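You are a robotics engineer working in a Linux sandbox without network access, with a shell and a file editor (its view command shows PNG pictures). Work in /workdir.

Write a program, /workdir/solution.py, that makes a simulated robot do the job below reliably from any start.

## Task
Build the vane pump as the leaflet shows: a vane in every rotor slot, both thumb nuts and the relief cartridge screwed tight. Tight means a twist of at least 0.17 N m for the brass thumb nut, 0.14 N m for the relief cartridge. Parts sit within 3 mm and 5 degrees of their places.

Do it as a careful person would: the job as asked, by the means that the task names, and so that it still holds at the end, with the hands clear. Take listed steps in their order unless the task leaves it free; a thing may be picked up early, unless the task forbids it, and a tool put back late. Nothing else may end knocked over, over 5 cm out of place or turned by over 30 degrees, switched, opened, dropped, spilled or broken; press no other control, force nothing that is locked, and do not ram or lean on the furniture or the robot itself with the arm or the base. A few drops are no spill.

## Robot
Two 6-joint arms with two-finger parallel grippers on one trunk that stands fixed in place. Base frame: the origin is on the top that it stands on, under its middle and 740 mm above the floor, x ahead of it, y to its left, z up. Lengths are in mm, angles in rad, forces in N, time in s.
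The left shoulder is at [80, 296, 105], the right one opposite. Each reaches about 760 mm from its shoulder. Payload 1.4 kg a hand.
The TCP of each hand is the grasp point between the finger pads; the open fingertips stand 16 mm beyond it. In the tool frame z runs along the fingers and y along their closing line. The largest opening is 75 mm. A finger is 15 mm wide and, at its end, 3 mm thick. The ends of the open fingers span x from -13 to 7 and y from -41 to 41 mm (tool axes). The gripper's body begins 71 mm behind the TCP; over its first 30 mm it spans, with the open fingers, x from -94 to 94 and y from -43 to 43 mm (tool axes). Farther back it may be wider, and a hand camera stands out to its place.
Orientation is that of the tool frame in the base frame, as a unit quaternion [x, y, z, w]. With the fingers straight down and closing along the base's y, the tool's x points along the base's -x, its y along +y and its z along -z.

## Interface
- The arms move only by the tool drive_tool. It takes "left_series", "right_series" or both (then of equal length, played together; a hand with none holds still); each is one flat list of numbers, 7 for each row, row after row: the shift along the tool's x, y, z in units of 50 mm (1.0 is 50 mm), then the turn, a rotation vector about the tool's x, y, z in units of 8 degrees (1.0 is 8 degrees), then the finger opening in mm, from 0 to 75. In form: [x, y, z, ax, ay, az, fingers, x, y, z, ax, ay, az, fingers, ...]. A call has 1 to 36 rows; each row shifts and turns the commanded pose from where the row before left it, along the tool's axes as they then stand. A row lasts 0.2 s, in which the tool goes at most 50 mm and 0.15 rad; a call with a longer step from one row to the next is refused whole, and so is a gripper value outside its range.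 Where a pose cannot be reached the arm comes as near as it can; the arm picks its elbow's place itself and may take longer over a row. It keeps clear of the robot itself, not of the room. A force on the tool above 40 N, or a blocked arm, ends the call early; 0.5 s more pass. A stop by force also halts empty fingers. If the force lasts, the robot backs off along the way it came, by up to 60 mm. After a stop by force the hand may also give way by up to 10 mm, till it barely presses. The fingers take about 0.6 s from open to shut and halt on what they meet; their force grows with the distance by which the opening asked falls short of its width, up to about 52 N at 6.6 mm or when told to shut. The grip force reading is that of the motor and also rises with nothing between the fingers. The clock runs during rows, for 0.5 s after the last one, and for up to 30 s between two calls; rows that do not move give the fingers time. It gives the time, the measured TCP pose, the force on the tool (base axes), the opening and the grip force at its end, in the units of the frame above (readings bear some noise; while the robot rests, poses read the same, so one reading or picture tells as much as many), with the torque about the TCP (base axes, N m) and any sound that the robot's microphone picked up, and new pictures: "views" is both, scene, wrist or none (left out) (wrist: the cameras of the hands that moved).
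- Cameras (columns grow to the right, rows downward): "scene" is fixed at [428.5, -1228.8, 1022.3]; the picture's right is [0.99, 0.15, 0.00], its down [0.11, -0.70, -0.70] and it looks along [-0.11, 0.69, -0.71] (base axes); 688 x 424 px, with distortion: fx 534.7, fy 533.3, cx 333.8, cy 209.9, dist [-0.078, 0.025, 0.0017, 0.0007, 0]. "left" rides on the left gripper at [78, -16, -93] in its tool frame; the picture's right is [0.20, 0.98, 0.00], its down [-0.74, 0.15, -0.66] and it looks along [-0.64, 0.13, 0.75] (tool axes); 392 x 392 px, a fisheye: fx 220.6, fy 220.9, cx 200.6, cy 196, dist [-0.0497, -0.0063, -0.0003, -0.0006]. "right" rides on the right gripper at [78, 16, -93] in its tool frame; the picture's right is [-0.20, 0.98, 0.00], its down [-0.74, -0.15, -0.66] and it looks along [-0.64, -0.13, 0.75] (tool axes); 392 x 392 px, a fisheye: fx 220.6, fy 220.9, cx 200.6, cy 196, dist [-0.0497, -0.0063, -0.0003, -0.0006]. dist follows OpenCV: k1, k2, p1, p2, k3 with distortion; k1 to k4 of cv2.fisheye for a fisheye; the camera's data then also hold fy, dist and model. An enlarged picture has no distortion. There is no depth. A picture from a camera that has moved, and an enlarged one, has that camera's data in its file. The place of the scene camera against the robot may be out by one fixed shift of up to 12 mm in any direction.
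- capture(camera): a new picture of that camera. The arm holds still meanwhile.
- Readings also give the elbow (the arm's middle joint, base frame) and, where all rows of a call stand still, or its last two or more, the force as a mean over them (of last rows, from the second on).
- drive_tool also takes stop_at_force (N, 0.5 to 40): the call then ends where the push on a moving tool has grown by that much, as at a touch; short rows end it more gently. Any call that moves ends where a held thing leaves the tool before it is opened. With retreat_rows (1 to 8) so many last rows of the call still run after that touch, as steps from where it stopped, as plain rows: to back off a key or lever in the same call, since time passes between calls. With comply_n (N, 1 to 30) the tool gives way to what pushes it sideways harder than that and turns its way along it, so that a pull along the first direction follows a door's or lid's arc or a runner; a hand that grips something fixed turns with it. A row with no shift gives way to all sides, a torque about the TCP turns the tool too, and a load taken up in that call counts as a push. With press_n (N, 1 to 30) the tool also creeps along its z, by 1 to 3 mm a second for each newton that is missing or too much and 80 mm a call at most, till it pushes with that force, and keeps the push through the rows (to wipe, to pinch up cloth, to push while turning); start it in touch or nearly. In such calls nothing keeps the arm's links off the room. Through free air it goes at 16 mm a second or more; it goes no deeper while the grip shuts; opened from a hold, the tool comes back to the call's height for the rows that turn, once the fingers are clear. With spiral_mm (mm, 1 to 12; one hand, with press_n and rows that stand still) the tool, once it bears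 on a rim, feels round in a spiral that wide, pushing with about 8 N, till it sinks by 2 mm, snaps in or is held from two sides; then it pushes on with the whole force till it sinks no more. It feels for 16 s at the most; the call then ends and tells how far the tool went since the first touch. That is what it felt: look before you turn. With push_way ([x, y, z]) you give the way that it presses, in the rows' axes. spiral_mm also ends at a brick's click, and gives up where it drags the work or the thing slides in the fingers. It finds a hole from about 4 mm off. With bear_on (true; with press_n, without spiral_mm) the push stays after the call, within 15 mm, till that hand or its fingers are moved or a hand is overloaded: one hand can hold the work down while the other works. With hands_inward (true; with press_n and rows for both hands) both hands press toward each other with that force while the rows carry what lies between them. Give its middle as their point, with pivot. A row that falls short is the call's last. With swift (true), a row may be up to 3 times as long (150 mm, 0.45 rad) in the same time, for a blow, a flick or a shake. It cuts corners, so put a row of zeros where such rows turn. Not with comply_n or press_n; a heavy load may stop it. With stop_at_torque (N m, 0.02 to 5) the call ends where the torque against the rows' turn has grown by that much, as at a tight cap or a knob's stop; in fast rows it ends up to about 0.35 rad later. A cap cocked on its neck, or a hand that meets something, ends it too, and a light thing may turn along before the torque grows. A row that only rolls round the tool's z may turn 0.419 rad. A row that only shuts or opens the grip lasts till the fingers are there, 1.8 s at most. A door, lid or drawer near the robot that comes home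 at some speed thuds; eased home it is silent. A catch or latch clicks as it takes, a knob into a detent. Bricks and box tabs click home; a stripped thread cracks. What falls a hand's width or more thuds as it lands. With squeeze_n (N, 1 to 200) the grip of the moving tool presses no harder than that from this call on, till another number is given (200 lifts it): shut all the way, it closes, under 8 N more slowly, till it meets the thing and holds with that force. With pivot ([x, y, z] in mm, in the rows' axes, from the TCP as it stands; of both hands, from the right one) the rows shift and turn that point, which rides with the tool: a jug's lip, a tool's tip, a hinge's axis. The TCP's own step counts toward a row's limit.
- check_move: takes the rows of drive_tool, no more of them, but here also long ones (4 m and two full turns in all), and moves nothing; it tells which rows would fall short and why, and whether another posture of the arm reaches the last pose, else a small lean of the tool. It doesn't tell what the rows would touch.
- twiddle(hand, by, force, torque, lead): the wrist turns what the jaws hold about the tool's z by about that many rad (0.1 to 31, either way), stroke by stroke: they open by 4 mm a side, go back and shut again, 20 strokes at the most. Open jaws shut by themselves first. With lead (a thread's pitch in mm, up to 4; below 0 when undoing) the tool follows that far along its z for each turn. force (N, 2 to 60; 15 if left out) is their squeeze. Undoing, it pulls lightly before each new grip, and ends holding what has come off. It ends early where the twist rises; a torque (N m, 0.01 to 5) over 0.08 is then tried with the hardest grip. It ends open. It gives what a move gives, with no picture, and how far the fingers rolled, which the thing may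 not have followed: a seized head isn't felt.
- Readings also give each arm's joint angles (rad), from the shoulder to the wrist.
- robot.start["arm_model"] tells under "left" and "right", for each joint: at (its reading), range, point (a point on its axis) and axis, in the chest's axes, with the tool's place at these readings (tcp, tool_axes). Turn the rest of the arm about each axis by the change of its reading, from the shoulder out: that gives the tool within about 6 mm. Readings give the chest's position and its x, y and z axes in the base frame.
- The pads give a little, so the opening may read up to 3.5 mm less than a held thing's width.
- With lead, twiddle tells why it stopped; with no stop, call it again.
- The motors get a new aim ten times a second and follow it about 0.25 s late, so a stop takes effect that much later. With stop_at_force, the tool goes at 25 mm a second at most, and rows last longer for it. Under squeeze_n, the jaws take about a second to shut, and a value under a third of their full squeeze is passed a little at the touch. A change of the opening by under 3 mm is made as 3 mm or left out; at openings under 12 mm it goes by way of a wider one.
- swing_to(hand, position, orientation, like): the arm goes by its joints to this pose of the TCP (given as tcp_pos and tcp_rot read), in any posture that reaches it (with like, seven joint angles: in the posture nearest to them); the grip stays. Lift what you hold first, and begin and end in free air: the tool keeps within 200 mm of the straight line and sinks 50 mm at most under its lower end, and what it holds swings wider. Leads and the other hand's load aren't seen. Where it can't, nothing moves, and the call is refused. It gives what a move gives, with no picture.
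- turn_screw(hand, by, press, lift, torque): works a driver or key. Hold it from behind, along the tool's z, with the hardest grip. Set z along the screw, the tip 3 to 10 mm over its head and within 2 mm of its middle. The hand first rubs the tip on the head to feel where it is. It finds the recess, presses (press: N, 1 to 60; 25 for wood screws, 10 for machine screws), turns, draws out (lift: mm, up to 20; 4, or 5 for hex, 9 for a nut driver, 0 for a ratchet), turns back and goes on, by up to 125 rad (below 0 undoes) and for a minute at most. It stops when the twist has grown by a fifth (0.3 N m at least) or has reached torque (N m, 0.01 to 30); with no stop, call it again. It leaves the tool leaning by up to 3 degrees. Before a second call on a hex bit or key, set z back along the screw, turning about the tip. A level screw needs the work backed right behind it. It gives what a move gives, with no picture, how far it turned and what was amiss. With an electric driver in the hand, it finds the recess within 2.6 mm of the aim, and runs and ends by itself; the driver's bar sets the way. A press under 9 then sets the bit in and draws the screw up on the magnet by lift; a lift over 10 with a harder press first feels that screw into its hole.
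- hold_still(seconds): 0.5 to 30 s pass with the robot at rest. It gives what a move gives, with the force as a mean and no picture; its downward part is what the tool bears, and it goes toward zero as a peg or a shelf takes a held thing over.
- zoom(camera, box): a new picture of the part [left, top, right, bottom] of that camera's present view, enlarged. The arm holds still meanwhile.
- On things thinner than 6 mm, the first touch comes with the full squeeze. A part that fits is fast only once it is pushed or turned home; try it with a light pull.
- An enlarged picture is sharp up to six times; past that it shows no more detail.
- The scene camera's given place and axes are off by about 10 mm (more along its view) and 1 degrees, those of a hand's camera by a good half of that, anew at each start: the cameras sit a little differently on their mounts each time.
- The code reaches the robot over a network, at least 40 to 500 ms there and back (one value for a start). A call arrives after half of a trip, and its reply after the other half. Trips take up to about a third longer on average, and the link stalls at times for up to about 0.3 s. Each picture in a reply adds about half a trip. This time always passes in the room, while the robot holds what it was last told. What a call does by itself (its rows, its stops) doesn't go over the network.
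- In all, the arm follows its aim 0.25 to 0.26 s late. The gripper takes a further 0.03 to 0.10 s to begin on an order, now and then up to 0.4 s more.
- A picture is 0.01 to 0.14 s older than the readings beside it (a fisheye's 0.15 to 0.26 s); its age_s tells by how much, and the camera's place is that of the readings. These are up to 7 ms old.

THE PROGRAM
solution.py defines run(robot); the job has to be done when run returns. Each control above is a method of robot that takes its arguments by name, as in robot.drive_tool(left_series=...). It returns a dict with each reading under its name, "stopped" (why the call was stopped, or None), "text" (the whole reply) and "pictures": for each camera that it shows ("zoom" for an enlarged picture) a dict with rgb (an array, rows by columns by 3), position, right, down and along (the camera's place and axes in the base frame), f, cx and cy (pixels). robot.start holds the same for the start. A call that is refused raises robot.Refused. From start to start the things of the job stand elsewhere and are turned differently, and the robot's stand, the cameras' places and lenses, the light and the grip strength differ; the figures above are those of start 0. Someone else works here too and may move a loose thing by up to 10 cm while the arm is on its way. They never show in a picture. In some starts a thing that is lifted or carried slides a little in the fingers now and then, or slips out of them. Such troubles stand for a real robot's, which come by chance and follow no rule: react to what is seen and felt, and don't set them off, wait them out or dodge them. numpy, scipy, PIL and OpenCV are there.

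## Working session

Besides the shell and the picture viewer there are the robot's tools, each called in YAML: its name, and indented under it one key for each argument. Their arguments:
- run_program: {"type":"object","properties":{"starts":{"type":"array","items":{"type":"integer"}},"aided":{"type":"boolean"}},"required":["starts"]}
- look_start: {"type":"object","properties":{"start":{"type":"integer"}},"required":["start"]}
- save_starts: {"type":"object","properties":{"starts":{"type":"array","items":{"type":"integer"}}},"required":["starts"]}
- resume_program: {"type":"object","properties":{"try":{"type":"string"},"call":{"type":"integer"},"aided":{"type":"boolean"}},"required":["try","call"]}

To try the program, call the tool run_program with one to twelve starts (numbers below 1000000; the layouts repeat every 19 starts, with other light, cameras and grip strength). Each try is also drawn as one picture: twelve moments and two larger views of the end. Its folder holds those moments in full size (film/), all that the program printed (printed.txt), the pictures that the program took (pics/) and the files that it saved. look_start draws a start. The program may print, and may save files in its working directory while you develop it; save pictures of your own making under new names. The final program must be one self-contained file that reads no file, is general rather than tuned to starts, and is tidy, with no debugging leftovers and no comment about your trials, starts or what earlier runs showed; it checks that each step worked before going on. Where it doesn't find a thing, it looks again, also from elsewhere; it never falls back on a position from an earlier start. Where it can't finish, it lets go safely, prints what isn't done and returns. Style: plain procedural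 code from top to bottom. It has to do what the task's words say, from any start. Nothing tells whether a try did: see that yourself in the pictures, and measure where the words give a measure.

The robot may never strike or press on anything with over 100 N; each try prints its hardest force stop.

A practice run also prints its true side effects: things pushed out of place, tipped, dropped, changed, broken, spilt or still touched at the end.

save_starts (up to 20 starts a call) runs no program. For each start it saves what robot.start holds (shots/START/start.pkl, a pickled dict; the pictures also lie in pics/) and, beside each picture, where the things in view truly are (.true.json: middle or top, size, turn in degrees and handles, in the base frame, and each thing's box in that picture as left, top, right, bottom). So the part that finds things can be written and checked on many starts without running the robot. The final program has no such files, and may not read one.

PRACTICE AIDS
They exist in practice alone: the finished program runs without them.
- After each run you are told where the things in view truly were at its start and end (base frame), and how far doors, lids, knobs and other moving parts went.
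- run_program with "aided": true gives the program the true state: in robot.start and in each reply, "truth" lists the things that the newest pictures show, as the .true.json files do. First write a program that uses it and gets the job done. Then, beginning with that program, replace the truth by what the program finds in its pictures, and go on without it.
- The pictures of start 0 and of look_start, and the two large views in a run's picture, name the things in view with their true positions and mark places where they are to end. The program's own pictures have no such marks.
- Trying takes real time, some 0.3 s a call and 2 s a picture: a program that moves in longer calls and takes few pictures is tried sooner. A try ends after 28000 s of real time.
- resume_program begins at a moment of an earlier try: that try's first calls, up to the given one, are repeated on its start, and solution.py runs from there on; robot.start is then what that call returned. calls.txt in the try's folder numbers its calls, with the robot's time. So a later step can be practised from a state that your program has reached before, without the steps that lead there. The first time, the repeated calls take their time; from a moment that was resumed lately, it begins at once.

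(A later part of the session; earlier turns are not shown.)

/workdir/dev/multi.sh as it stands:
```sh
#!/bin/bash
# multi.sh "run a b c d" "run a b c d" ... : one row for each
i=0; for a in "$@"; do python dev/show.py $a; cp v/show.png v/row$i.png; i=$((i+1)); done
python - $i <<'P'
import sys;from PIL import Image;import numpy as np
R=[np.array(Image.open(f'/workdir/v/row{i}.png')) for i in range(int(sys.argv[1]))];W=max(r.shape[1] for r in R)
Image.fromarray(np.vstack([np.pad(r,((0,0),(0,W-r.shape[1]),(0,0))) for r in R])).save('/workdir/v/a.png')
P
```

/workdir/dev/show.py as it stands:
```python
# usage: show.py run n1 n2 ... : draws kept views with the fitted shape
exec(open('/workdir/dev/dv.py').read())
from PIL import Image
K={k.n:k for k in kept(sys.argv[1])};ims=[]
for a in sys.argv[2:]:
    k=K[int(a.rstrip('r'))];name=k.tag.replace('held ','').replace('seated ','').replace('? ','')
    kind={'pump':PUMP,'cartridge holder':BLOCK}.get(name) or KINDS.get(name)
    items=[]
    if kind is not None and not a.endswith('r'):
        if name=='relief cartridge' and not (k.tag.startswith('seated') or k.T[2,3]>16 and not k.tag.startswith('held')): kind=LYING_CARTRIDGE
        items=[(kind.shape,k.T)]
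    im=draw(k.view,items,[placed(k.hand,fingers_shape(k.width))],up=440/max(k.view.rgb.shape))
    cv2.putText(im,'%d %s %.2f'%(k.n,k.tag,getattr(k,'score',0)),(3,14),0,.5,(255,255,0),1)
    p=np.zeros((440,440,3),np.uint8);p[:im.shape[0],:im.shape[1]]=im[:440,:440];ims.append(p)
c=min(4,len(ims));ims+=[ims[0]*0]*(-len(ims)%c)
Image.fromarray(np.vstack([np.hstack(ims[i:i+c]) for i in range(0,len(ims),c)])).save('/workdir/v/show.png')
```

run_program:
  starts: [57,60,61,64,65,66,67,87,70,72,74,75]
  aided: true

```text
start 57: the program ran to its end; ended at 1838 s after 2900 calls; force stops 0; side effects: none; picture: runs/029_start57/film.png
truly, at the start (base frame, mm): bronze port plate middle [174.0, -200.0, 4.0], turned 32.0 degrees; cam ring middle [303.0, -33.0, 12.0], turned -36.0 degrees; slotted rotor middle [215.0, 68.0, 12.0], turned 0.0 degrees; pump vane middle [450.0, -363.0, 16.0], turned 39.0 degrees; pump vane middle [475.0, -394.0, 16.0], turned 39.0 degrees; pump vane middle [501.0, -425.0, 16.0], turned 39.0 degrees; pump vane middle [526.0, -456.0, 16.0], turned 39.0 degrees; pump vane middle [481.0, -338.0, 16.0], turned 39.0 degrees; pump vane middle [506.0, -368.0, 16.0], turned 39.0 degrees; pump vane middle [532.0, -399.0, 16.0], turned 39.0 degrees; pump vane middle [557.0, -430.0, 16.0], turned 39.0 degrees; clear pump cover middle [147.0, 201.0, 6.0], turned -100.0 degrees; brass thumb nut middle [519.0, -596.0, 7.0], turned 36.0 degrees; brass thumb nut middle [356.0, -396.0, 7.0], turned -148.0 degrees; relief cartridge middle [539.0, -308.0, 13.0], turned 73.0 degrees; leaflet middle [694.0, 227.0, 133.0], turned 135.0 degrees
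truly, at the end (base frame, mm): bronze port plate middle [322.0, -188.0, 48.0], turned -45.0 degrees; cam ring middle [322.0, -188.0, 64.0], turned -45.0 degrees; slotted rotor middle [322.0, -187.0, 64.0], turned -42.0 degrees; pump vane middle [322.0, -205.0, 64.0], turned 92.0 degrees; pump vane middle [321.0, -173.0, 64.0], turned 95.0 degrees; pump vane middle [310.0, -177.0, 64.0], turned -42.0 degrees; pump vane middle [310.0, -200.0, 64.0], turned 48.0 degrees; pump vane middle [333.0, -198.0, 64.0], turned -42.0 degrees; pump vane middle [305.0, -188.0, 64.0], turned 1.0 degrees; pump vane middle [332.0, -175.0, 64.0], turned 49.0 degrees; pump vane middle [336.0, -187.0, 64.0], turned 3.0 degrees; clear pump cover middle [322.0, -187.0, 82.0], turned 135.0 degrees; brass thumb nut middle [350.0, -216.0, 95.0], turned -179.0 degrees; brass thumb nut middle [293.0, -159.0, 95.0], turned -7.0 degrees; relief cartridge middle [387.0, -252.0, 39.0], turned -87.0 degrees; vane holder middle [504.0, -398.0, 6.0], turned -51.0 degrees
The pump is built.

start 60: the program ran to its end; ended at 2704 s after 3068 calls; force stops 0; side effects: none; picture: runs/029_start60/film.png
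truly, at the start (base frame, mm): bronze port plate middle [208.0, -247.0, 4.0], turned 46.0 degrees; cam ring middle [240.0, -3.0, 12.0], turned -50.0 degrees; slotted rotor middle [180.0, -85.0, 12.0], turned -17.0 degrees; pump vane middle [471.0, -388.0, 16.0], turned 24.0 degrees; pump vane middle [488.0, -425.0, 16.0], turned 24.0 degrees; pump vane middle [504.0, -461.0, 16.0], turned 24.0 degrees; pump vane middle [520.0, -498.0, 16.0], turned 24.0 degrees; pump vane middle [508.0, -372.0, 16.0], turned 24.0 degrees; pump vane middle [524.0, -409.0, 16.0], turned 24.0 degrees; pump vane middle [541.0, -445.0, 16.0], turned 24.0 degrees; pump vane middle [557.0, -482.0, 16.0], turned 24.0 degrees; clear pump cover middle [76.0, 95.0, 6.0], turned 48.0 degrees; brass thumb nut middle [451.0, -310.0, 7.0], turned 122.0 degrees; brass thumb nut middle [685.0, -285.0, 7.0], turned -46.0 degrees; relief cartridge middle [590.0, -335.0, 13.0], turned -152.0 degrees; leaflet middle [504.0, 4.0, 133.0], turned -48.0 degrees
truly, at the end (base frame, mm): bronze port plate middle [322.0, -188.0, 48.0], turned -45.0 degrees; cam ring middle [322.0, -188.0, 64.0], turned 135.0 degrees; slotted rotor middle [321.0, -187.0, 64.0], turned -45.0 degrees; pump vane middle [310.0, -176.0, 64.0], turned -44.0 degrees; pump vane middle [322.0, -203.0, 64.0], turned 90.0 degrees; pump vane middle [304.0, -188.0, 64.0], turned 1.0 degrees; pump vane middle [332.0, -177.0, 64.0], turned 46.0 degrees; pump vane middle [332.0, -198.0, 64.0], turned -45.0 degrees; pump vane middle [321.0, -173.0, 64.0], turned 90.0 degrees; pump vane middle [336.0, -187.0, 64.0], turned 0.0 degrees; pump vane middle [310.0, -198.0, 64.0], turned 46.0 degrees; clear pump cover middle [321.0, -187.0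, 82.0], turned -45.0 degrees; brass thumb nut middle [293.0, -159.0, 95.0], turned -123.0 degrees; brass thumb nut middle [350.0, -216.0, 95.0], turned 64.0 degrees; relief cartridge middle [114.0, -335.0, 12.0], turned -155.0 degrees
Trouble: the vane is not where it was.
Trouble: the vane is not where it was.
Trouble: the relief cartridge is not where it was.
Trouble: the relief cartridge has slipped out.
Trouble: the relief cartridge is nowhere to be seen.
   ~~~~~~~~^^^^^^^^^^^
  File "/workdir/src/i_job.py", line 22, in look_for
    survey(arm, [kind])
    ~~~~~~^^^^^^^^^^^^^
  File "/workdir/src/g_find.py", line 152, in survey
    spot_things(arm)
    ~~~~~~~~~~~^^^^^
  File "/workdir/src/g_find.py", line 129, in spot_things
    note('wide', arm, wide, Record(T=np.eye(4), score=0, length=0), np.eye(4))
    ~~~~^^^^^^^^^^^^^^^^^^^^^^^^^^^^^^^^^^^^^^^^^^^^^^^^^^^^^^^^^^^^^^^^^^^^^^
  File "<string>", line 100, in note
<run_path>.Abort: dev abort

start 61: the program ran to its end; ended at 2582 s after 3438 calls; force stops 0; side effects: none; picture: runs/029_start61/film.png
truly, at the start (base frame, mm): bronze port plate middle [251.0, 63.0, 4.0], turned 125.0 degrees; cam ring middle [473.0, -144.0, 12.0], turned -141.0 degrees; slotted rotor middle [197.0, -105.0, 12.0], turned -162.0 degrees; pump vane middle [359.0, -368.0, 16.0], turned 15.0 degrees; pump vane middle [369.0, -407.0, 16.0], turned 15.0 degrees; pump vane middle [379.0, -445.0, 16.0], turned 15.0 degrees; pump vane middle [389.0, -484.0, 16.0], turned 15.0 degrees; pump vane middle [398.0, -358.0, 16.0], turned 15.0 degrees; pump vane middle [408.0, -396.0, 16.0], turned 15.0 degrees; pump vane middle [418.0, -435.0, 16.0], turned 15.0 degrees; pump vane middle [428.0, -474.0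, 16.0], turned 15.0 degrees; clear pump cover middle [162.0, 194.0, 6.0], turned 7.0 degrees; brass thumb nut middle [317.0, -28.0, 7.0], turned -150.0 degrees; brass thumb nut middle [504.0, -237.0, 7.0], turned -51.0 degrees; relief cartridge middle [532.0, -473.0, 13.0], turned 45.0 degrees; vane holder middle [394.0, -421.0, 6.0], turned -75.0 degrees
truly, at the end (base frame, mm): bronze port plate middle [322.0, -188.0, 48.0], turned 135.0 degrees; cam ring middle [322.0, -188.0, 64.0], turned 135.0 degrees; slotted rotor middle [321.0, -188.0, 64.0], turned -135.0 degrees; pump vane middle [310.0, -177.0, 64.0], turned -45.0 degrees; pump vane middle [304.0, -188.0, 64.0], turned 0.0 degrees; pump vane middle [321.0, -204.0, 64.0], turned 90.0 degrees; pump vane middle [321.0, -172.0, 64.0], turned 90.0 degrees; pump vane middle [310.0, -199.0, 64.0], turned 44.0 degrees; pump vane middle [336.0, -188.0, 64.0], turned 0.0 degrees; pump vane middle [332.0, -177.0, 64.0], turned 44.0 degrees; pump vane middle [332.0, -199.0, 64.0], turned -45.0 degrees; clear pump cover middle [322.0, -188.0, 82.0], turned 135.0 degrees; brass thumb nut middle [293.0, -159.0, 95.0], turned -65.0 degrees; brass thumb nut middle [350.0, -216.0, 95.0], turned 57.0 degrees; relief cartridge middle [387.0, -252.0, 39.0], turned -156.0 degrees; vane holder middle [394.0, -421.0, 6.0], turned -76.0 degrees
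Trouble: the right arm was stopped: stopped in row 1 (right hand): the held thing left the tool; the commanded pose is now the measured one.
Trouble: the right arm was stopped: stopped in row 3 (right hand): the held thing left the tool; the commanded pose is now the measured one.
Trouble: the right arm was stopped: stopped in row 4 (right hand): the held thing left the tool; the commanded pose is now the measured one.
Trouble: the cover is not where it was.
The pump is built.

start 64: the program ran to its end; ended at 1584 s after 3167 calls; force stops 0; side effects: none; picture: runs/029_start64/film.png
truly, at the start (base frame, mm): bronze port plate middle [172.0, -101.0, 4.0], turned -104.0 degrees; cam ring middle [238.0, 18.0, 12.0], turned 137.0 degrees; slotted rotor middle [471.0, -187.0, 12.0], turned -52.0 degrees; pump vane middle [384.0, -363.0, 16.0], turned 19.0 degrees; pump vane middle [397.0, -400.0, 16.0], turned 19.0 degrees; pump vane middle [410.0, -438.0, 16.0], turned 19.0 degrees; pump vane middle [423.0, -476.0, 16.0], turned 19.0 degrees; pump vane middle [421.0, -349.0, 16.0], turned 19.0 degrees; pump vane middle [435.0, -387.0, 16.0], turned 19.0 degrees; pump vane middle [448.0, -425.0, 16.0], turned 19.0 degrees; pump vane middle [461.0, -463.0, 16.0], turned 19.0 degrees; clear pump cover middle [105.0, 134.0, 6.0], turned 30.0 degrees; brass thumb nut middle [544.0, -515.0, 7.0], turned 62.0 degrees; brass thumb nut middle [266.0, -329.0, 7.0], turned -168.0 degrees; relief cartridge middle [669.0, -485.0, 13.0], turned 26.0 degrees; vane holder middle [422.0, -413.0, 6.0], turned -71.0 degrees
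truly, at the end (base frame, mm): bronze port plate middle [322.0, -188.0, 48.0], turned 135.0 degrees; cam ring middle [322.0, -187.0, 64.0], turned -45.0 degrees; slotted rotor middle [321.0, -188.0, 64.0], turned -44.0 degrees; pump vane middle [321.0, -172.0, 64.0], turned 90.0 degrees; pump vane middle [334.0, -199.0, 64.0], turned -45.0 degrees; pump vane middle [322.0, -203.0, 64.0], turned 90.0 degrees; pump vane middle [310.0, -199.0, 64.0], turned 46.0 degrees; pump vane middle [306.0, -188.0, 64.0], turned 1.0 degrees; pump vane middle [336.0, -187.0, 64.0], turned 1.0 degrees; pump vane middle [332.0, -177.0, 64.0], turned 46.0 degrees; pump vane middle [310.0, -177.0, 64.0], turned -44.0 degrees; clear pump cover middle [322.0, -187.0, 82.0], turned -45.0 degrees; brass thumb nut middle [350.0, -216.0, 95.0], turned 60.0 degrees; brass thumb nut middle [293.0, -159.0, 95.0], turned -63.0 degrees; relief cartridge middle [387.0, -252.0, 39.0], turned -89.0 degrees; vane holder middle [424.0, -412.0, 6.0], turned -70.0 degrees
Trouble: the fingers did not get round the cover.
Trouble: the fingers did not close on the relief cartridge.
The pump is built.

start 65: the program ran to its end; ended at 920 s after 2400 calls; force stops 0; side effects: vane holder is still touched; picture: runs/029_start65/film.png
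truly, at the start (base frame, mm): bronze port plate middle [241.0, -266.0, 4.0], turned -114.0 degrees; cam ring middle [422.0, -19.0, 12.0], turned 36.0 degrees; slotted rotor middle [87.0, 124.0, 12.0], turned 128.0 degrees; pump vane middle [433.0, -247.0, 16.0], turned 53.0 degrees; pump vane middle [465.0, -271.0, 16.0], turned 53.0 degrees; pump vane middle [497.0, -295.0, 16.0], turned 53.0 degrees; pump vane middle [529.0, -319.0, 16.0], turned 53.0 degrees; pump vane middle [457.0, -215.0, 16.0], turned 53.0 degrees; pump vane middle [489.0, -239.0, 16.0], turned 53.0 degrees; pump vane middle [521.0, -263.0, 16.0], turned 53.0 degrees; pump vane middle [553.0, -287.0, 16.0], turned 53.0 degrees; clear pump cover middle [201.0, 19.0, 6.0], turned 25.0 degrees; brass thumb nut middle [316.0, -455.0, 7.0], turned -163.0 degrees; brass thumb nut middle [402.0, -300.0, 7.0], turned -160.0 degrees; relief cartridge middle [706.0, -328.0, 13.0], turned -133.0 degrees; vane holder middle [493.0, -267.0, 6.0], turned -37.0 degrees
truly, at the end (base frame, mm): bronze port plate middle [322.0, -117.0, 48.0], turned 136.0 degrees; cam ring middle [322.0, -117.0, 64.0], turned -45.0 degrees; slotted rotor middle [322.0, -117.0, 64.0], turned 136.0 degrees; pump vane middle [440.0, -238.0, 16.0], turned 49.0 degrees; pump vane middle [500.0, -290.0, 16.0], turned 49.0 degrees; pump vane middle [531.0, -316.0, 16.0], turned 49.0 degrees; pump vane middle [466.0, -208.0, 16.0], turned 49.0 degrees; pump vane middle [465.0, -253.0, 14.0], turned -29.0 degrees; pump vane middle [527.0, -260.0, 16.0], turned 49.0 degrees; pump vane middle [557.0, -286.0, 16.0], turned 49.0 degrees; clear pump cover middle [201.0, 19.0, 6.0], turned 25.0 degrees; brass thumb nut middle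 [316.0, -455.0, 7.0], turned -163.0 degrees; brass thumb nut middle [402.0, -300.0, 7.0], turned -160.0 degrees; relief cartridge middle [706.0, -328.0, 13.0], turned -133.0 degrees; vane holder middle [499.0, -262.0, 6.0], turned -41.0 degrees; cartridge holder middle [629.0, -325.0, 9.0], turned -45.0 degrees
Trouble: the vane is not where it was.
Trouble: the vane cannot be fitted as it sits in the fingers.
Trouble: the right hand is far from where it was sent.
Trouble: the right arm fell short.
Trouble: the right arm fell short.
ere it was

During handling of the above exception, another exception occurred:

Traceback (most recent call last):
  File "<string>", line 75, in run
  File "/workdir/src/k_run.py", line 82, in run
    while to_do and attempt(*to_do[0][1:]):
                    ~~~~~~~^^^^^^^^^^^^^^^
  File "<string>", line 84, in attempt
  File "/workdir/src/k_run.py", line 52, in attempt
    note('TROUBLE', trouble)
    ~~~~^^^^^^^^^^^^^^^^^^^^
  File "<string>", line 100, in note
<run_path>.Abort: dev abort

start 66: the program ran to its end; ended at 884 s after 2236 calls; force stops 0; side effects: none; picture: runs/029_start66/film.png
truly, at the start (base frame, mm): bronze port plate middle [282.0, 169.0, 4.0], turned 113.0 degrees; cam ring middle [432.0, -95.0, 12.0], turned 47.0 degrees; slotted rotor middle [126.0, -46.0, 12.0], turned -75.0 degrees; pump vane middle [178.0, -232.0, 16.0], turned 14.0 degrees; pump vane middle [188.0, -271.0, 16.0], turned 14.0 degrees; pump vane middle [197.0, -309.0, 16.0], turned 14.0 degrees; pump vane middle [207.0, -348.0, 16.0], turned 14.0 degrees; pump vane middle [217.0, -222.0, 16.0], turned 14.0 degrees; pump vane middle [226.0, -261.0, 16.0], turned 14.0 degrees; pump vane middle [236.0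, -300.0, 16.0], turned 14.0 degrees; pump vane middle [245.0, -339.0, 16.0], turned 14.0 degrees; clear pump cover middle [237.0, 323.0, 6.0], turned 28.0 degrees; brass thumb nut middle [451.0, -455.0, 7.0], turned 3.0 degrees; relief cartridge middle [326.0, -256.0, 13.0], turned -27.0 degrees; cartridge holder middle [365.0, -425.0, 9.0], turned -90.0 degrees; vane holder middle [212.0, -285.0, 6.0], turned -76.0 degrees
truly, at the end (base frame, mm): bronze port plate middle [295.0, -60.0, 48.0], turned 90.0 degrees; cam ring middle [295.0, -60.0, 64.0], turned 90.0 degrees; slotted rotor middle [295.0, -60.0, 64.0], turned -90.0 degrees; pump vane middle [236.0, -339.0, 16.0], turned 15.0 degrees; pump vane middle [294.0, -76.0, 64.0], turned 90.0 degrees; pump vane middle [210.0, -222.0, 16.0], turned 13.0 degrees; pump vane middle [284.0, -71.0, 64.0], turned 45.0 degrees; clear pump cover middle [237.0, 323.0, 6.0], turned 28.0 degrees; brass thumb nut middle [451.0, -455.0, 7.0], turned 3.0 degrees; brass thumb nut middle [123.0, -432.0, 7.0], turned 10.0 degrees; relief cartridge middle [326.0, -256.0, 13.0], turned -27.0 degrees; vane holder middle [203.0, -286.0, 6.0], turned -77.0 degrees; cartridge holder middle [365.0, -425.0, 9.0], turned -90.0 degrees
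Trouble: the vane is not where it was.
Trouble: the vane does not go into a pocket.
Trouble: the vane does not go into a pocket.
Trouble: the vane is not where it was.
Trouble: the vane is not where it was.
ere it was

During handling of the above exception, another exception occurred:

Traceback (most recent call last):
  File "<string>", line 75, in run
  File "/workdir/src/k_run.py", line 82, in run
    while to_do and attempt(*to_do[0][1:]):
                    ~~~~~~~^^^^^^^^^^^^^^^
  File "<string>", line 84, in attempt
  File "/workdir/src/k_run.py", line 52, in attempt
    note('TROUBLE', trouble)
    ~~~~^^^^^^^^^^^^^^^^^^^^
  File "<string>", line 100, in note
<run_path>.Abort: dev abort

start 67: the program ran to its end; ended at 1868 s after 2951 calls; force stops 0; side effects: none; picture: runs/029_start67/film.png
truly, at the start (base frame, mm): bronze port plate middle [75.0, -147.0, 4.0], turned -45.0 degrees; cam ring middle [391.0, 36.0, 12.0], turned 84.0 degrees; slotted rotor middle [215.0, -37.0, 12.0], turned -40.0 degrees; pump vane middle [171.0, -388.0, 16.0], turned 1.0 degrees; pump vane middle [172.0, -428.0, 16.0], turned 1.0 degrees; pump vane middle [173.0, -468.0, 16.0], turned 1.0 degrees; pump vane middle [174.0, -508.0, 16.0], turned 1.0 degrees; pump vane middle [211.0, -387.0, 16.0], turned 1.0 degrees; pump vane middle [212.0, -427.0, 16.0], turned 1.0 degrees; pump vane middle [213.0, -467.0, 16.0], turned 1.0 degrees; pump vane middle [214.0, -507.0, 16.0], turned 1.0 degrees; clear pump cover middle [464.0, 144.0, 6.0], turned -6.0 degrees; brass thumb nut middle [400.0, -154.0, 7.0], turned -50.0 degrees; brass thumb nut middle [400.0, -308.0, 7.0], turned 10.0 degrees; relief cartridge middle [468.0, -449.0, 13.0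], turned 56.0 degrees; vane holder middle [193.0, -447.0, 6.0], turned -89.0 degrees
truly, at the end (base frame, mm): bronze port plate middle [295.0, -160.0, 48.0], turned -90.0 degrees; cam ring middle [295.0, -160.0, 64.0], turned 90.0 degrees; slotted rotor middle [295.0, -160.0, 64.0], turned 0.0 degrees; pump vane middle [294.0, -176.0, 64.0], turned 90.0 degrees; pump vane middle [279.0, -160.0, 64.0], turned 0.0 degrees; pump vane middle [309.0, -161.0, 64.0], turned 0.0 degrees; pump vane middle [305.0, -171.0, 64.0], turned -45.0 degrees; pump vane middle [284.0, -171.0, 64.0], turned 45.0 degrees; pump vane middle [284.0, -150.0, 64.0], turned -44.0 degrees; pump vane middle [305.0, -150.0, 64.0], turned 46.0 degrees; pump vane middle [294.0, -145.0, 64.0], turned 90.0 degrees; clear pump cover middle [295.0, -160.0, 82.0], turned 90.0 degrees; brass thumb nut middle [295.0, -200.0, 95.0], turned 18.0 degrees; brass thumb nut middle [295.0, -120.0, 95.0], turned -134.0 degrees; relief cartridge middle [295.0, -252.0, 39.0], turned -95.0 degrees; vane holder middle [193.0, -450.0, 6.0], turned -89.0 degrees
Trouble: the right arm was stopped: stopped in row 5 (right hand): the held thing left the tool; the commanded pose is now the measured one.
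Trouble: the hand has no room to turn the thumb nut.
The pump is built.

start 87: the program ran to its end; ended at 1960 s after 3102 calls; force stops 0; side effects: none; picture: runs/029_start87/film.png
truly, at the start (base frame, mm): bronze port plate middle [534.0, 279.0, 4.0], turned -139.0 degrees; cam ring middle [473.0, 77.0, 12.0], turned 38.0 degrees; slotted rotor middle [331.0, 306.0, 12.0], turned -43.0 degrees; pump vane middle [223.0, 102.0, 16.0], turned -75.0 degrees; pump vane middle [185.0, 91.0, 16.0], turned -75.0 degrees; pump vane middle [146.0, 81.0, 16.0], turned -75.0 degrees; pump vane middle [107.0, 71.0, 16.0], turned -75.0 degrees; pump vane middle [195.0, 53.0, 16.0], turned -75.0 degrees; pump vane middle [156.0, 43.0, 16.0], turned -75.0 degrees; pump vane middle [118.0, 32.0, 16.0], turned -75.0 degrees; clear pump cover middle [565.0, 444.0, 6.0], turned 73.0 degrees; brass thumb nut middle [52.0, 94.0, 7.0], turned -25.0 degrees; brass thumb nut middle [375.0, -91.0, 7.0], turned 33.0 degrees; relief cartridge middle [30.0, -91.0, 13.0], turned 65.0 degrees; cartridge holder middle [170.0, -134.0, 9.0], turned -135.0 degrees; vane holder middle [170.0, 67.0, 6.0], turned -165.0 degrees
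truly, at the end (base frame, mm): bronze port plate middle [378.0, 173.0, 48.0], turned -135.0 degrees; cam ring middle [378.0, 174.0, 64.0], turned -135.0 degrees; slotted rotor middle [378.0, 173.0, 64.0], turned -45.0 degrees; clear pump cover middle [378.0, 173.0, 82.0], turned -135.0 degrees; brass thumb nut middle [407.0, 202.0, 95.0], turned 33.0 degrees; brass thumb nut middle [350.0, 145.0, 95.0], turned 35.0 degrees; relief cartridge middle [313.0, 108.0, 39.0], turned -145.0 degrees; cartridge holder middle [170.0, -134.0, 9.0], turned -135.0 degrees; vane holder middle [172.0, 67.0, 6.0], turned -165.0 degrees
Trouble: the hand has no room to turn the thumb nut.
The pump is built.

start 70: the program ran to its end; ended at 2164 s after 3587 calls; force stops 0; side effects: none; picture: runs/029_start70/film.png
truly, at the start (base frame, mm): bronze port plate middle [178.0, -224.0, 4.0], turned -5.0 degrees; cam ring middle [388.0, 17.0, 12.0], turned -168.0 degrees; slotted rotor middle [202.0, 239.0, 12.0], turned -132.0 degrees; pump vane middle [418.0, -290.0, 16.0], turned 22.0 degrees; pump vane middle [433.0, -327.0, 16.0], turned 22.0 degrees; pump vane middle [448.0, -364.0, 16.0], turned 22.0 degrees; pump vane middle [463.0, -402.0, 16.0], turned 22.0 degrees; pump vane middle [456.0, -275.0, 16.0], turned 22.0 degrees; pump vane middle [470.0, -312.0, 16.0], turned 22.0 degrees; pump vane middle [485.0, -350.0, 16.0], turned 22.0 degrees; pump vane middle [500.0, -387.0, 16.0], turned 22.0 degrees; clear pump cover middle [180.0, -39.0, 6.0], turned -145.0 degrees; brass thumb nut middle [591.0, -229.0, 7.0], turned -65.0 degrees; brass thumb nut middle [532.0, -437.0, 7.0], turned 130.0 degrees; relief cartridge middle [687.0,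 -417.0, 13.0], turned 166.0 degrees; vane holder middle [459.0, -338.0, 6.0], turned -68.0 degrees
truly, at the end (base frame, mm): bronze port plate middle [322.0, -117.0, 48.0], turned -45.0 degrees; cam ring middle [322.0, -117.0, 64.0], turned 135.0 degrees; slotted rotor middle [321.0, -117.0, 64.0], turned 135.0 degrees; pump vane middle [310.0, -128.0, 64.0], turned 45.0 degrees; pump vane middle [322.0, -101.0, 64.0], turned 90.0 degrees; pump vane middle [337.0, -117.0, 64.0], turned -1.0 degrees; pump vane middle [311.0, -107.0, 64.0], turned -45.0 degrees; pump vane middle [306.0, -117.0, 64.0], turned -2.0 degrees; pump vane middle [332.0, -128.0, 64.0], turned -46.0 degrees; pump vane middle [332.0, -106.0, 64.0], turned 45.0 degrees; pump vane middle [321.0, -134.0, 64.0], turned 88.0 degrees; clear pump cover middle [321.0, -117.0, 82.0], turned 135.0 degrees; brass thumb nut middle [350.0, -145.0, 95.0], turned 55.0 degrees; brass thumb nut middle [293.0, -88.0, 95.0], turned 10.0 degrees; relief cartridge middle [387.0, -182.0, 39.0], turned -161.0 degrees; vane holder middle [459.0, -339.0, 6.0], turned -68.0 degrees
Trouble: the right arm fell short.
Trouble: the hand has no room to turn the thumb nut.
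Trouble: the hand has no room to turn the thumb nut.
Trouble: the hand has no room to turn the thumb nut.
The pump is built.

start 72: the program ran to its end; ended at 830 s after 2443 calls; force stops 0; side effects: none; picture: runs/029_start72/film.png
truly, at the start (base frame, mm): bronze port plate middle [444.0, -88.0, 4.0], turned -123.0 degrees; cam ring middle [125.0, -76.0, 12.0], turned 103.0 degrees; slotted rotor middle [331.0, 46.0, 12.0], turned -118.0 degrees; pump vane middle [454.0, -337.0, 16.0], turned 55.0 degrees; pump vane middle [487.0, -360.0, 16.0], turned 55.0 degrees; pump vane middle [519.0, -383.0, 16.0], turned 55.0 degrees; pump vane middle [477.0, -305.0, 16.0], turned 55.0 degrees; pump vane middle [510.0, -327.0, 16.0], turned 55.0 degrees; pump vane middle [542.0, -350.0, 16.0], turned 55.0 degrees; pump vane middle [575.0, -373.0, 16.0], turned 55.0 degrees; clear pump cover middle [197.0, 231.0, 6.0], turned -151.0 degrees; brass thumb nut middle [405.0, -384.0, 7.0], turned 118.0 degrees; brass thumb nut middle [659.0, -389.0, 7.0], turned -109.0 degrees; relief cartridge middle [441.0, -239.0, 13.0], turned -129.0 degrees; vane holder middle [514.0, -355.0, 6.0], turned -35.0 degrees; cartridge holder middle [629.0, -325.0, 9.0], turned -45.0 degrees
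truly, at the end (base frame, mm): bronze port plate middle [322.0, -117.0, 48.0], turned 135.0 degrees; cam ring middle [321.0, -117.0, 64.0], turned 135.0 degrees; slotted rotor middle [321.0, -117.0, 64.0], turned -45.0 degrees; pump vane middle [552.0, -406.0, 16.0], turned 55.0 degrees; pump vane middle [332.0, -106.0, 64.0], turned 46.0 degrees; pump vane middle [542.0, -350.0, 16.0], turned 55.0 degrees; pump vane middle [575.0, -374.0, 16.0], turned 55.0 degrees; clear pump cover middle [197.0, 231.0, 6.0], turned -151.0 degrees; brass thumb nut middle [405.0, -384.0, 7.0], turned 118.0 degrees; brass thumb nut middle [659.0, -389.0, 7.0], turned -109.0 degrees; relief cartridge middle [441.0, -239.0, 13.0], turned -129.0 degrees; vane holder middle [514.0, -356.0, 6.0], turned -35.0 degrees; cartridge holder middle [629.0, -325.0, 9.0], turned -45.0 degrees; leaflet middle [549.0, 76.0, 133.0], turned -50.0 degrees
Trouble: the rotor is not where it was.
Trouble: the vane is not where it was.
Trouble: the vane is not where it was.
Trouble: the vane is not where it was.
Trouble: the vane is not where it was.
ere it was

During handling of the above exception, another exception occurred:

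Traceback (most recent call last):
  File "<string>", line 75, in run
  File "/workdir/src/k_run.py", line 82, in run
    while to_do and attempt(*to_do[0][1:]):
                    ~~~~~~~^^^^^^^^^^^^^^^
  File "<string>", line 84, in attempt
  File "/workdir/src/k_run.py", line 52, in attempt
    note('TROUBLE', trouble)
    ~~~~^^^^^^^^^^^^^^^^^^^^
  File "<string>", line 100, in note
<run_path>.Abort: dev abort

start 74: the program ran to its end; ended at 2068 s after 3409 calls; force stops 0; side effects: none; picture: runs/029_start74/film.png
truly, at the start (base frame, mm): bronze port plate middle [183.0, -57.0, 4.0], turned -71.0 degrees; cam ring middle [72.0, 104.0, 12.0], turned -58.0 degrees; slotted rotor middle [209.0, 57.0, 12.0], turned 159.0 degrees; pump vane middle [266.0, -361.0, 16.0], turned 37.0 degrees; pump vane middle [290.0, -393.0, 16.0], turned 37.0 degrees; pump vane middle [314.0, -425.0, 16.0], turned 37.0 degrees; pump vane middle [338.0, -457.0, 16.0], turned 37.0 degrees; pump vane middle [298.0, -337.0, 16.0], turned 37.0 degrees; pump vane middle [322.0, -369.0, 16.0], turned 37.0 degrees; pump vane middle [346.0, -401.0, 16.0], turned 37.0 degrees; pump vane middle [370.0, -433.0, 16.0], turned 37.0 degrees; clear pump cover middle [381.0, -65.0, 6.0], turned 149.0 degrees; brass thumb nut middle [498.0, -277.0, 7.0], turned 12.0 degrees; brass thumb nut middle [589.0, -304.0, 7.0], turned 47.0 degrees; relief cartridge middle [235.0, -215.0, 13.0], turned -7.0 degrees; vane holder middle [318.0, -397.0, 6.0], turned -53.0 degrees
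truly, at the end (base frame, mm): bronze port plate middle [322.0, -188.0, 48.0], turned 135.0 degrees; cam ring middle [322.0, -188.0, 64.0], turned 135.0 degrees; slotted rotor middle [321.0, -187.0, 64.0], turned 135.0 degrees; pump vane middle [310.0, -198.0, 64.0], turned 45.0 degrees; pump vane middle [309.0, -176.0, 64.0], turned -45.0 degrees; pump vane middle [321.0, -173.0, 64.0], turned 90.0 degrees; pump vane middle [304.0, -187.0, 64.0], turned 0.0 degrees; pump vane middle [336.0, -188.0, 64.0], turned 0.0 degrees; pump vane middle [331.0, -177.0, 64.0], turned 44.0 degrees; pump vane middle [332.0, -199.0, 64.0], turned -44.0 degrees; pump vane middle [321.0, -204.0, 64.0], turned 90.0 degrees; clear pump cover middle [321.0, -187.0, 82.0], turned 135.0 degrees; brass thumb nut middle [293.0, -159.0, 95.0], turned 118.0 degrees; brass thumb nut middle [350.0, -216.0, 95.0], turned 144.0 degrees; relief cartridge middle [387.0, -252.0, 39.0], turned -94.0 degrees; vane holder middle [320.0, -399.0, 6.0], turned -53.0 degrees
Trouble: a place is beyond the reach of the right arm.
Trouble: the fingers did not get round the thumb nut.
Trouble: the hand has no room to turn the thumb nut.
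Trouble: the hand has no room to turn the thumb nut.
The pump is built.

start 75: the program ran to its end; ended at 2415 s after 2979 calls; force stops 0; side effects: none; picture: runs/029_start75/film.png
truly, at the start (base frame, mm): bronze port plate middle [471.0, -158.0, 4.0], turned -82.0 degrees; cam ring middle [108.0, -44.0, 12.0], turned 63.0 degrees; slotted rotor middle [298.0, -45.0, 12.0], turned -13.0 degrees; pump vane middle [432.0, -397.0, 16.0], turned 43.0 degrees; pump vane middle [459.0, -427.0, 16.0], turned 43.0 degrees; pump vane middle [486.0, -456.0, 16.0], turned 43.0 degrees; pump vane middle [513.0, -485.0, 16.0], turned 43.0 degrees; pump vane middle [461.0, -370.0, 16.0], turned 43.0 degrees; pump vane middle [488.0, -399.0, 16.0], turned 43.0 degrees; pump vane middle [515.0, -429.0, 16.0], turned 43.0 degrees; pump vane middle [543.0, -458.0, 16.0], turned 43.0 degrees; clear pump cover middle [247.0, 171.0, 6.0], turned 15.0 degrees; brass thumb nut middle [416.0, -513.0, 7.0], turned 106.0 degrees; brass thumb nut middle [466.0, -290.0, 7.0], turned -153.0 degrees; relief cartridge middle [523.0, -327.0, 13.0], turned 119.0 degrees; leaflet middle [694.0, 227.0, 133.0], turned 135.0 degrees
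truly, at the end (base frame, mm): bronze port plate middle [322.0, -188.0, 48.0], turned 135.0 degrees; cam ring middle [322.0, -187.0, 64.0], turned 135.0 degrees; slotted rotor middle [322.0, -188.0, 64.0], turned -45.0 degrees; pump vane middle [310.0, -199.0, 64.0], turned 45.0 degrees; pump vane middle [309.0, -175.0, 64.0], turned -45.0 degrees; pump vane middle [333.0, -199.0, 64.0], turned -44.0 degrees; pump vane middle [321.0, -173.0, 64.0], turned -90.0 degrees; pump vane middle [333.0, -176.0, 64.0], turned 45.0 degrees; pump vane middle [305.0, -188.0, 64.0], turned -1.0 degrees; pump vane middle [337.0, -188.0, 64.0], turned 0.0 degrees; pump vane middle [321.0, -203.0, 64.0], turned -90.0 degrees; clear pump cover middle [322.0, -188.0, 82.0], turned 135.0 degrees; brass thumb nut middle [350.0, -216.0, 95.0], turned -107.0 degrees; brass thumb nut middle [293.0, -159.0, 95.0], turned -32.0 degrees; relief cartridge middle [387.0, -252.0, 39.0], turned 180.0 degrees; vane holder middle [488.0, -428.0, 6.0], turned -47.0 degrees
The pump is built.
```

```bash
cd /workdir; for r in 72 66; do echo "=== $r"; grep -v "? \|wide\|CHECKP" runs/029_start$r/log.txt | grep -B5 -A1 TROUBLE | cut -c1-165; done
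```

```text
=== 72
 162.7 #48 seated port plate r f426 score 0.49 len 2229 [ 0.33  0.65  0.52 -0.38  0.31  0.39]
 162.7 STEP 3 stack ['rotor', 52.0]
 180.7 #49 rotor r f757 score 0.55 len 2728 [-0.27  2.52  1.8   0.52  0.04 -0.4 ]
 180.7 plan rotor tilt 0.0 [ 0.91  0.87  0.97  1.29  0.01 -0.22] [ 0.52  0.25  1.74  1.15  0.   -0.92]
 184.9 #50 rotor r f942 score 0.02 len 4651 [ 4.91  7.74 -0.69 -0.46  0.06  4.42]
 184.9 TROUBLE the rotor is not where it was
 184.9     sight_or_lose:253 < pick:87 < fetch:96 < fit_part:154 < stack:171 < attempt:49
--
 632.0 STEP 10 fit_vane [6]
 632.0 plan vane tilt 0.0 [-0.3   0.86  0.96  1.32 -0.   -1.87] [ 0.55  0.16  1.82  1.16  0.   -1.32]
 657.2 #136 vane holder r f709 score 0.58 len 1819 [-1.79  1.15  0.59  0.12 -0.35  0.03]
 660.7 #137 vane holder r f496 score 0.52 len 1745 [-0.47 -0.55  0.97 -0.16  0.43  0.06]
 660.7 red 7.0
 660.7 TROUBLE the vane is not where it was
 660.7     sight_or_lose:253 < pick:93 < fetch:96 < fit_part:154 < fit_vane:200 < attempt:49
 690.9 #138 vane holder r f337 score 0.55 len 1902 [ 0.85 -2.03 -1.07  0.05 -0.27  0.02]
 690.9 plan vane tilt 0.0 [-0.19  0.75  1.15  1.24 -0.   -1.99] [0.71 0.21 1.76 1.17 0.   0.87]
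 704.4 #139 vane holder r f702 score 0.55 len 2821 [-0.1   3.66 -0.49  0.51  0.03  0.01]
 707.9 #140 vane holder r f504 score 0.54 len 2749 [ 0.92 -0.56  0.37 -0.09  0.1  -0.1 ]
 707.9 red 7.0
 707.9 TROUBLE the vane is not where it was
 707.9     sight_or_lose:253 < pick:93 < fetch:96 < fit_part:154 < fit_vane:200 < attempt:49
 735.4 #141 vane holder r f355 score 0.58 len 1872 [-1.01 -2.68  0.1  -0.38 -0.09  0.16]
 735.4 plan vane tilt 19.99999999999997 [-0.18  0.96  0.77  1.27  0.31  1.13] [0.53 0.01 1.96 0.99 0.3  1.02]
 740.1 #142 vane holder r f640 score 0.52 len 1955 [-4.05 -2.2   3.66 -0.    0.01 -0.1 ]
 743.3 #143 vane holder r f496 score 0.52 len 1633 [ 0.9  -0.4  -0.48  0.11  0.11  0.03]
 743.3 red 8.0
 743.3 TROUBLE the vane is not where it was
 743.3     sight_or_lose:253 < pick:93 < fetch:96 < fit_part:154 < fit_vane:200 < attempt:49
--
 761.1 red -14.0
 761.1 plan vane tilt 0.0 [-0.23  0.96  0.78  1.4  -0.   -1.95] [ 0.55  0.16  1.82  1.16  0.   -1.32]
 788.0 #147 vane holder r f726 score 0.55 len 2434 [-2.14  1.1   0.82  0.45 -0.06  0.01]
 791.4 #148 vane holder r f492 score 0.52 len 2244 [-0.45 -0.44  1.04 -0.25  0.06 -0.1 ]
 791.4 red 6.0
 791.4 TROUBLE the vane is not where it was
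 791.4     sight_or_lose:253 < pick:93 < fetch:96 < fit_part:154 < fit_vane:200 < attempt:49
 821.7 #149 vane holder r f338 score 0.55 len 1953 [ 2.25 -1.69 -0.77 -0.29  0.06  0.07]
 821.7 plan vane tilt 10.000000000000028 [-0.08  0.85  0.96  1.25  0.15  1.04] [ 0.55  0.14  1.81  1.14 -0.17 -1.33]
 826.5 #150 vane holder r f678 score 0.51 len 1989 [-1.08 -0.68  0.03  0.38  0.02  0.09]
 830.2 #151 vane holder r f512 score 0.52 len 1760 [ 0.81  0.05  0.18 -0.05  0.02  0.02]
 830.2 red 8.0
 830.2 TROUBLE the vane is not where it was
 830.2     sight_or_lose:253 < pick:93 < fetch:96 < fit_part:154 < fit_vane:200 < attempt:49
--
  File "/workdir/src/k_run.py", line 82, in run
    while to_do and attempt(*to_do[0][1:]):
                    ~~~~~~~^^^^^^^^^^^^^^^
  File "<string>", line 84, in attempt
  File "/workdir/src/k_run.py", line 52, in attempt
    note('TROUBLE', trouble)
    ~~~~^^^^^^^^^^^^^^^^^^^^
=== 66
 581.9 set down [ 5.95 -0.66 -0.09  0.   -0.07  0.  ]
 585.3 plan vane tilt 0.0 [ 0.39 -0.08  2.29  1.01  0.01 -0.15] [ 0.66  0.42  1.48  1.24  0.   -0.68]
 589.5 #145 vane holder r f767 score 0.49 len 1884 [-1.85  4.48 -0.18 -0.24  0.3   2.12]
 592.5 #146 vane holder r f605 score 0.47 len 1800 [ 0.54 -0.36  0.84  0.32 -0.04 -0.27]
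 592.5 red 8.0
 592.5 TROUBLE the vane is not where it was
 592.5     sight_or_lose:253 < pick:93 < fetch:96 < fit_part:154 < fit_vane:200 < attempt:49
--
 683.6 lined miss 0.9 [-1.19  1.36 10.56  0.02  0.02  0.  ] moved 2.4
 683.6 #171 held vane r f1462 score 0.43 len 817 [ 0.01  0.02 -0.02 -0.02 -0.03 -0.01]
 683.6 #172 vane holder r f206 score 0.51 len 2283 [ 0.25  0.76 -0.35  0.11 -0.05  0.15]
 683.6 lined miss 0.9 [-1.74  1.57 10.92  0.02  0.02 -0.  ] moved 0.0
 685.7 dipped [-0.9   0.55  8.31 -0.01 -0.01 -0.  ] entry 8 [-2.2, 0.2, 7.5]
 686.8 TROUBLE the vane does not go into a pocket
 686.8     set_down:226 < relay:79 < fetch:97 < fit_part:154 < fit_vane:200 < attempt:49
--
 799.8 lined miss 0.7 [-1.33  0.51 11.04  0.    0.01  0.  ] moved 10.4
 799.8 #203 held vane r f1462 score 0.42 len 370 [-0.03  0.04 -0.43  0.   -0.07  0.01]
 799.8 #204 vane holder r f304 score 0.57 len 2160 [ 0.54  0.19  0.52  0.06 -0.17 -0.09]
 801.4 lined miss 0.6 [-1.71  0.7  10.54  0.01  0.01 -0.  ] moved 1.2
 802.8 dipped [ 5.56 -0.87  7.9  -0.01 -0.04 -0.  ] entry 8 [-3.1, -0.2, 3.6]
 803.9 TROUBLE the vane does not go into a pocket
 803.9     set_down:226 < relay:79 < fetch:97 < fit_part:154 < fit_vane:200 < attempt:49
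--
 818.3 set down [ 5.3  -1.36  0.39 -0.02 -0.05  0.  ]
 821.6 plan vane tilt 0.0 [-0.15 -0.06  2.26  1.   -0.01  0.4 ] [0.89 0.42 1.48 1.24 0.01 0.67]
 829.6 #209 vane holder r f767 score 0.55 len 1713 [ 2.33  4.68 -0.79  0.31  0.01 -2.  ]
 832.9 #210 vane holder r f603 score 0.54 len 1799 [-0.9  -1.98  0.58 -0.3   0.15  0.19]
 832.9 red 8.0
 832.9 TROUBLE the vane is not where it was
 832.9     sight_or_lose:253 < pick:93 < fetch:96 < fit_part:154 < fit_vane:200 < attempt:49
--
 846.5 red -2.0
 846.5 plan vane tilt 0.0 [ 0.4  -0.18  2.35  0.97 -0.   -0.18] [ 0.66  0.41  1.49  1.24  0.01 -0.68]
 858.5 #214 vane holder r f759 score 0.57 len 1713 [ 1.12 -2.66 -0.05  0.4  -0.27 -0.23]
 861.6 #215 vane holder r f600 score 0.53 len 1530 [-0.79  0.3   0.48  0.18  0.22  0.08]
 861.6 red 7.0
 861.6 TROUBLE the vane is not where it was
 861.6     sight_or_lose:253 < pick:93 < fetch:96 < fit_part:154 < fit_vane:200 < attempt:49
 875.6 #216 vane holder r f359 score 0.53 len 1968 [-0.13 -0.27 -0.22 -0.53 -0.1   0.79]
 875.6 plan vane tilt 0.0 [-0.16 -0.12  2.3   0.96  0.    0.38] [0.89 0.42 1.48 1.24 0.01 0.67]
 880.3 #217 vane holder r f771 score 0.53 len 1754 [-1.16  1.87 -0.02  0.46  0.37 -0.79]
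 883.4 #218 vane holder r f604 score 0.54 len 1783 [-0.58 -0.86 -0.31 -0.12 -0.    0.07]
 883.4 red 7.0
 883.4 TROUBLE the vane is not where it was
 883.4     sight_or_lose:253 < pick:93 < fetch:96 < fit_part:154 < fit_vane:200 < attempt:49
--
  File "/workdir/src/k_run.py", line 82, in run
    while to_do and attempt(*to_do[0][1:]):
                    ~~~~~~~^^^^^^^^^^^^^^^
  File "<string>", line 84, in attempt
  File "/workdir/src/k_run.py", line 52, in attempt
    note('TROUBLE', trouble)
    ~~~~^^^^^^^^^^^^^^^^^^^^
```

```bash
cd /workdir; for r in 65; do echo "=== $r"; grep -v "? \|wide\|CHECKP" runs/029_start$r/log.txt | sed -n '/STEP 5 /,$p' | cut -c1-165 | head -70; done
```

```text
=== 65
 481.3 STEP 5 fit_vane [1]
 486.1 #96 vane holder r f364 score 0.54 len 1616 [-16.83  28.09  -1.01   0.17  -0.22  -3.73]
 486.1 #97 thumb nut r f760 score 0.40 len 1433 [ -7.61 -24.62   0.18  -0.01   0.15  -4.05]
 488.3 #98 vane holder r f419 score 0.51 len 2342 [ 0.12 -1.05  2.34 -0.16  0.17 -0.05]
 488.3 plan vane tilt 0.0 [0.09 0.56 1.46 1.12 0.   0.77] [ 0.61  0.21  1.76  1.17 -0.    0.11]
 525.6 #99 vane holder r f722 score 0.45 len 3679 [ 0.25  0.04 -0.2  -0.09 -0.04  0.13]
 529.1 #100 vane holder r f589 score 0.46 len 3558 [ 0.51  0.68 -1.91 -0.05 -0.2  -0.06]
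 529.1 red 9.0
 533.7 picked vane miss 0.4 [ 0.24  0.4   0.14 -0.   -0.    0.  ] width 2.8 53.3
 536.8 #101 held vane r f1462 score 0.48 len 903 [ 0.9  -0.05  0.62  0.31  0.26  0.22]
 540.5 #102 held vane r f1462 score 0.30 len 904 [ 0.04 -0.04  0.03 -0.08 -0.03  0.  ]
 540.5 #103 rotor r f1204 score 0.52 len 2904 [ 1.49  0.94 -0.6   0.58  0.14  0.59]
 544.9 lined miss 0.5 [-0.03 -0.36 27.95  0.    0.01  0.  ] moved 15.7
 544.9 #104 held vane r f1462 score 0.30 len 905 [ 0.03 -0.    0.05 -0.01 -0.02 -0.02]
 544.9 #105 rotor r f1148 score 0.54 len 3109 [-0.17 -1.07  0.6  -0.3  -0.06  0.1 ]
 548.3 lined miss 0.9 [-0.19  0.44 27.67  0.    0.01  0.  ] moved 1.9
 548.3 #106 held vane r f1462 score 0.32 len 905 [ 0.02 -0.02  0.02 -0.03  0.01  0.  ]
 548.3 #107 rotor r f1148 score 0.52 len 3137 [ 0.31  0.01  0.22  0.01 -0.11 -0.01]
 554.3 lined miss 0.7 [-0.43 -0.23 27.7   0.    0.01 -0.02] moved 2.4
 554.3 #108 held vane r f1462 score 0.31 len 905 [ 0.02 -0.01  0.03 -0.01 -0.01 -0.02]
 554.3 #109 rotor r f1146 score 0.54 len 3176 [-0.22  0.04  0.02  0.03  0.09 -0.04]
 554.3 lined miss 0.9 [-0.58 -0.2  27.69  0.    0.02 -0.02] moved 0.0
 556.4 dipped [ 1.05 -0.36 17.17 -0.   -0.02 -0.02] entry 24.0 [-3.5, -2.4, -1.4]
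 557.8 lowered [ 1.73 -0.62 12.71 -0.   -0.04 -0.02] [-1.7, -2.7, -0.5]
 561.3 #110 rotor r f1244 score 0.52 len 3795 [-0.68  0.16  0.35 -0.1   0.16 -0.12]
 561.3 #111 seated vane r f1462 score 1.00 len 0 [ 0. -0.  0. -0.  0. -0.]
 561.3 STEP 6 fit_vane [2]
 561.3 plan vane tilt 0.0 [0.17 0.46 1.62 1.06 0.   0.69] [ 0.5   0.29  1.65  1.2   0.   -0.55]
 593.4 #112 vane holder r f732 score 0.51 len 2243 [-0.04 -1.21 -0.   -0.33  0.34  0.26]
 596.7 #113 vane holder r f590 score 0.49 len 2185 [ 0.25  1.09 -0.59  0.43 -0.26 -0.24]
 596.7 red 8.0
 596.7 TROUBLE the vane is not where it was
 596.7     sight_or_lose:253 < pick:93 < fetch:96 < fit_part:154 < fit_vane:200 < attempt:49
 632.5 #114 vane holder r f363 score 0.49 len 2280 [-0.92  0.44  0.97 -0.04  0.   -0.28]
 632.5 plan vane tilt 0.0 [0.16 0.68 1.27 1.19 0.   0.7 ] [ 0.55  0.2   1.78  1.18  0.   -0.6 ]
 638.2 #115 vane holder r f738 score 0.45 len 2629 [-1.58 -2.07 -0.11  0.55  0.    0.5 ]
 641.7 #116 vane holder r f590 score 0.40 len 2367 [ 0.47  0.78 -0.77 -0.04 -0.14 -0.08]
 641.7 red 10.0
 645.3 picked vane miss 0.6 [ 0.42  0.35 -0.68 -0.   -0.01  0.  ] width 2.8 53.2
 648.2 #117 held vane r f1462 score 0.41 len 901 [ 0.92 -0.16  1.55  0.01  0.27  0.37]
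 652.9 #118 held vane r f1462 score 0.31 len 901 [ 0.02  0.    0.02  0.01 -0.01  0.01]
 652.9 #119 rotor r f1207 score 0.57 len 3298 [ 0.48 -0.27  0.38 -0.03 -0.43  0.01]
 655.9 lined miss 0.7 [-0.31 -0.52 27.2  -0.01  0.01  0.01] moved 23.5
 655.9 #120 held vane r f1462 score 0.45 len 215 [-8.19 -0.9   4.21  2.33 15.39 -9.08]
 655.9 #121 rotor r f1160 score 0.53 len 3265 [-0.11 -0.29 -0.26 -0.01  0.13 -0.21]
 670.9 lined miss 4.0 [-1.91 -1.55 27.2  -0.01  0.02  0.01] moved 134.4
 670.9 #122 held vane r f1462 score 0.53 len 197 [-0.02 -0.08  0.16 -0.18  0.11 -0.  ]
 670.9 #123 rotor r f1189 score 0.60 len 2540 [-0.08  1.28 -0.03  0.19 -0.19  0.17]
 677.7 lined miss 1.0 [-0.61 -0.69 27.41 -0.01  0.01  0.01] moved 3.0
 677.7 #124 held vane r f1462 score 0.51 len 192 [ 0.01  0.01 -0.11 -0.01  0.02  0.01]
 677.7 #125 rotor r f1193 score 0.59 len 2205 [-0.05 -0.15 -0.24  0.03  0.08 -0.11]
 679.6 lined miss 0.6 [-0.14 -0.46 27.83 -0.01  0.01  0.02] moved 1.3
 681.0 dipped [ 0.02 -1.15 25.99 -0.01  0.    0.02] entry 24.0 [-1.6, -2.4, 4.7]
 682.2 TROUBLE the vane cannot be fitted as it sits in the fingers
 682.2     fit_part:158 < fit_vane:200 < attempt:49
 691.7 #126 held vane r f1462 score 0.46 len 132 [-0.12 -0.59 -3.96 -0.03  0.1  -0.05]
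 691.7 #127 vane holder r f365 score 0.50 len 2832 [ 1.72  1.54 -0.84 -0.24 -0.54 -0.48]
 704.5 lined miss 3.3 [ 0.89  0.1  13.3   0.01 -0.01 -0.  ] moved 15.1
 704.5 #128 held vane r f1462 score 0.52 len 160 [-2.32 -1.2  -0.92 -0.44  2.62  1.02]
 704.5 #129 vane holder r f347 score 0.50 len 2644 [-0.51 -2.63  0.06 -0.07  0.16 -0.66]
 714.8 lined miss 1.6 [-0.64  0.98 13.38  0.01  0.   -0.  ] moved 35.4
 714.8 #130 held vane r f1462 score 0.46 len 367 [-1.24 -2.17 -0.92 -0.7   1.37 -0.26]
 714.8 #131 vane holder r f356 score 0.50 len 2649 [-0.49 -2.31  0.93 -0.07 -0.05 -1.  ]
 718.7 lined miss 0.5 [-0.82  0.49 12.1   0.01  0.01 -0.01] moved 21.5
 718.7 #132 held vane r f1462 score 0.39 len 399 [-0.25 -1.24 -0.84 -3.64 -5.24 -4.89]
 718.7 #133 vane holder r f360 score 0.50 len 2672 [-0.22 -1.14 -0.95  0.27 -0.19 -1.51]
 730.1 lined miss 0.8 [-0.35  0.2  11.43  0.01  0.01 -0.01] moved 95.8
 731.5 dipped [ 4.42 -1.49  6.82 -0.   -0.02 -0.  ] entry 8 [-4.9, -1.8, 1.9]
 733.0 #134 held vane r f1462 score 0.31 len 448 [-0.03 -0.43 -0.6   0.01 -0.08 -0.08]
 733.0 #135 vane holder r f368 score 0.50 len 2779 [ 0.28  0.63  1.2   0.12  0.36 -0.74]
```

```bash
cd /workdir; dev/multi.sh "029_start72 136r 137r 50r 49r" "029_start65 118 120 120r 113r"
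```

```text
(no output)
```

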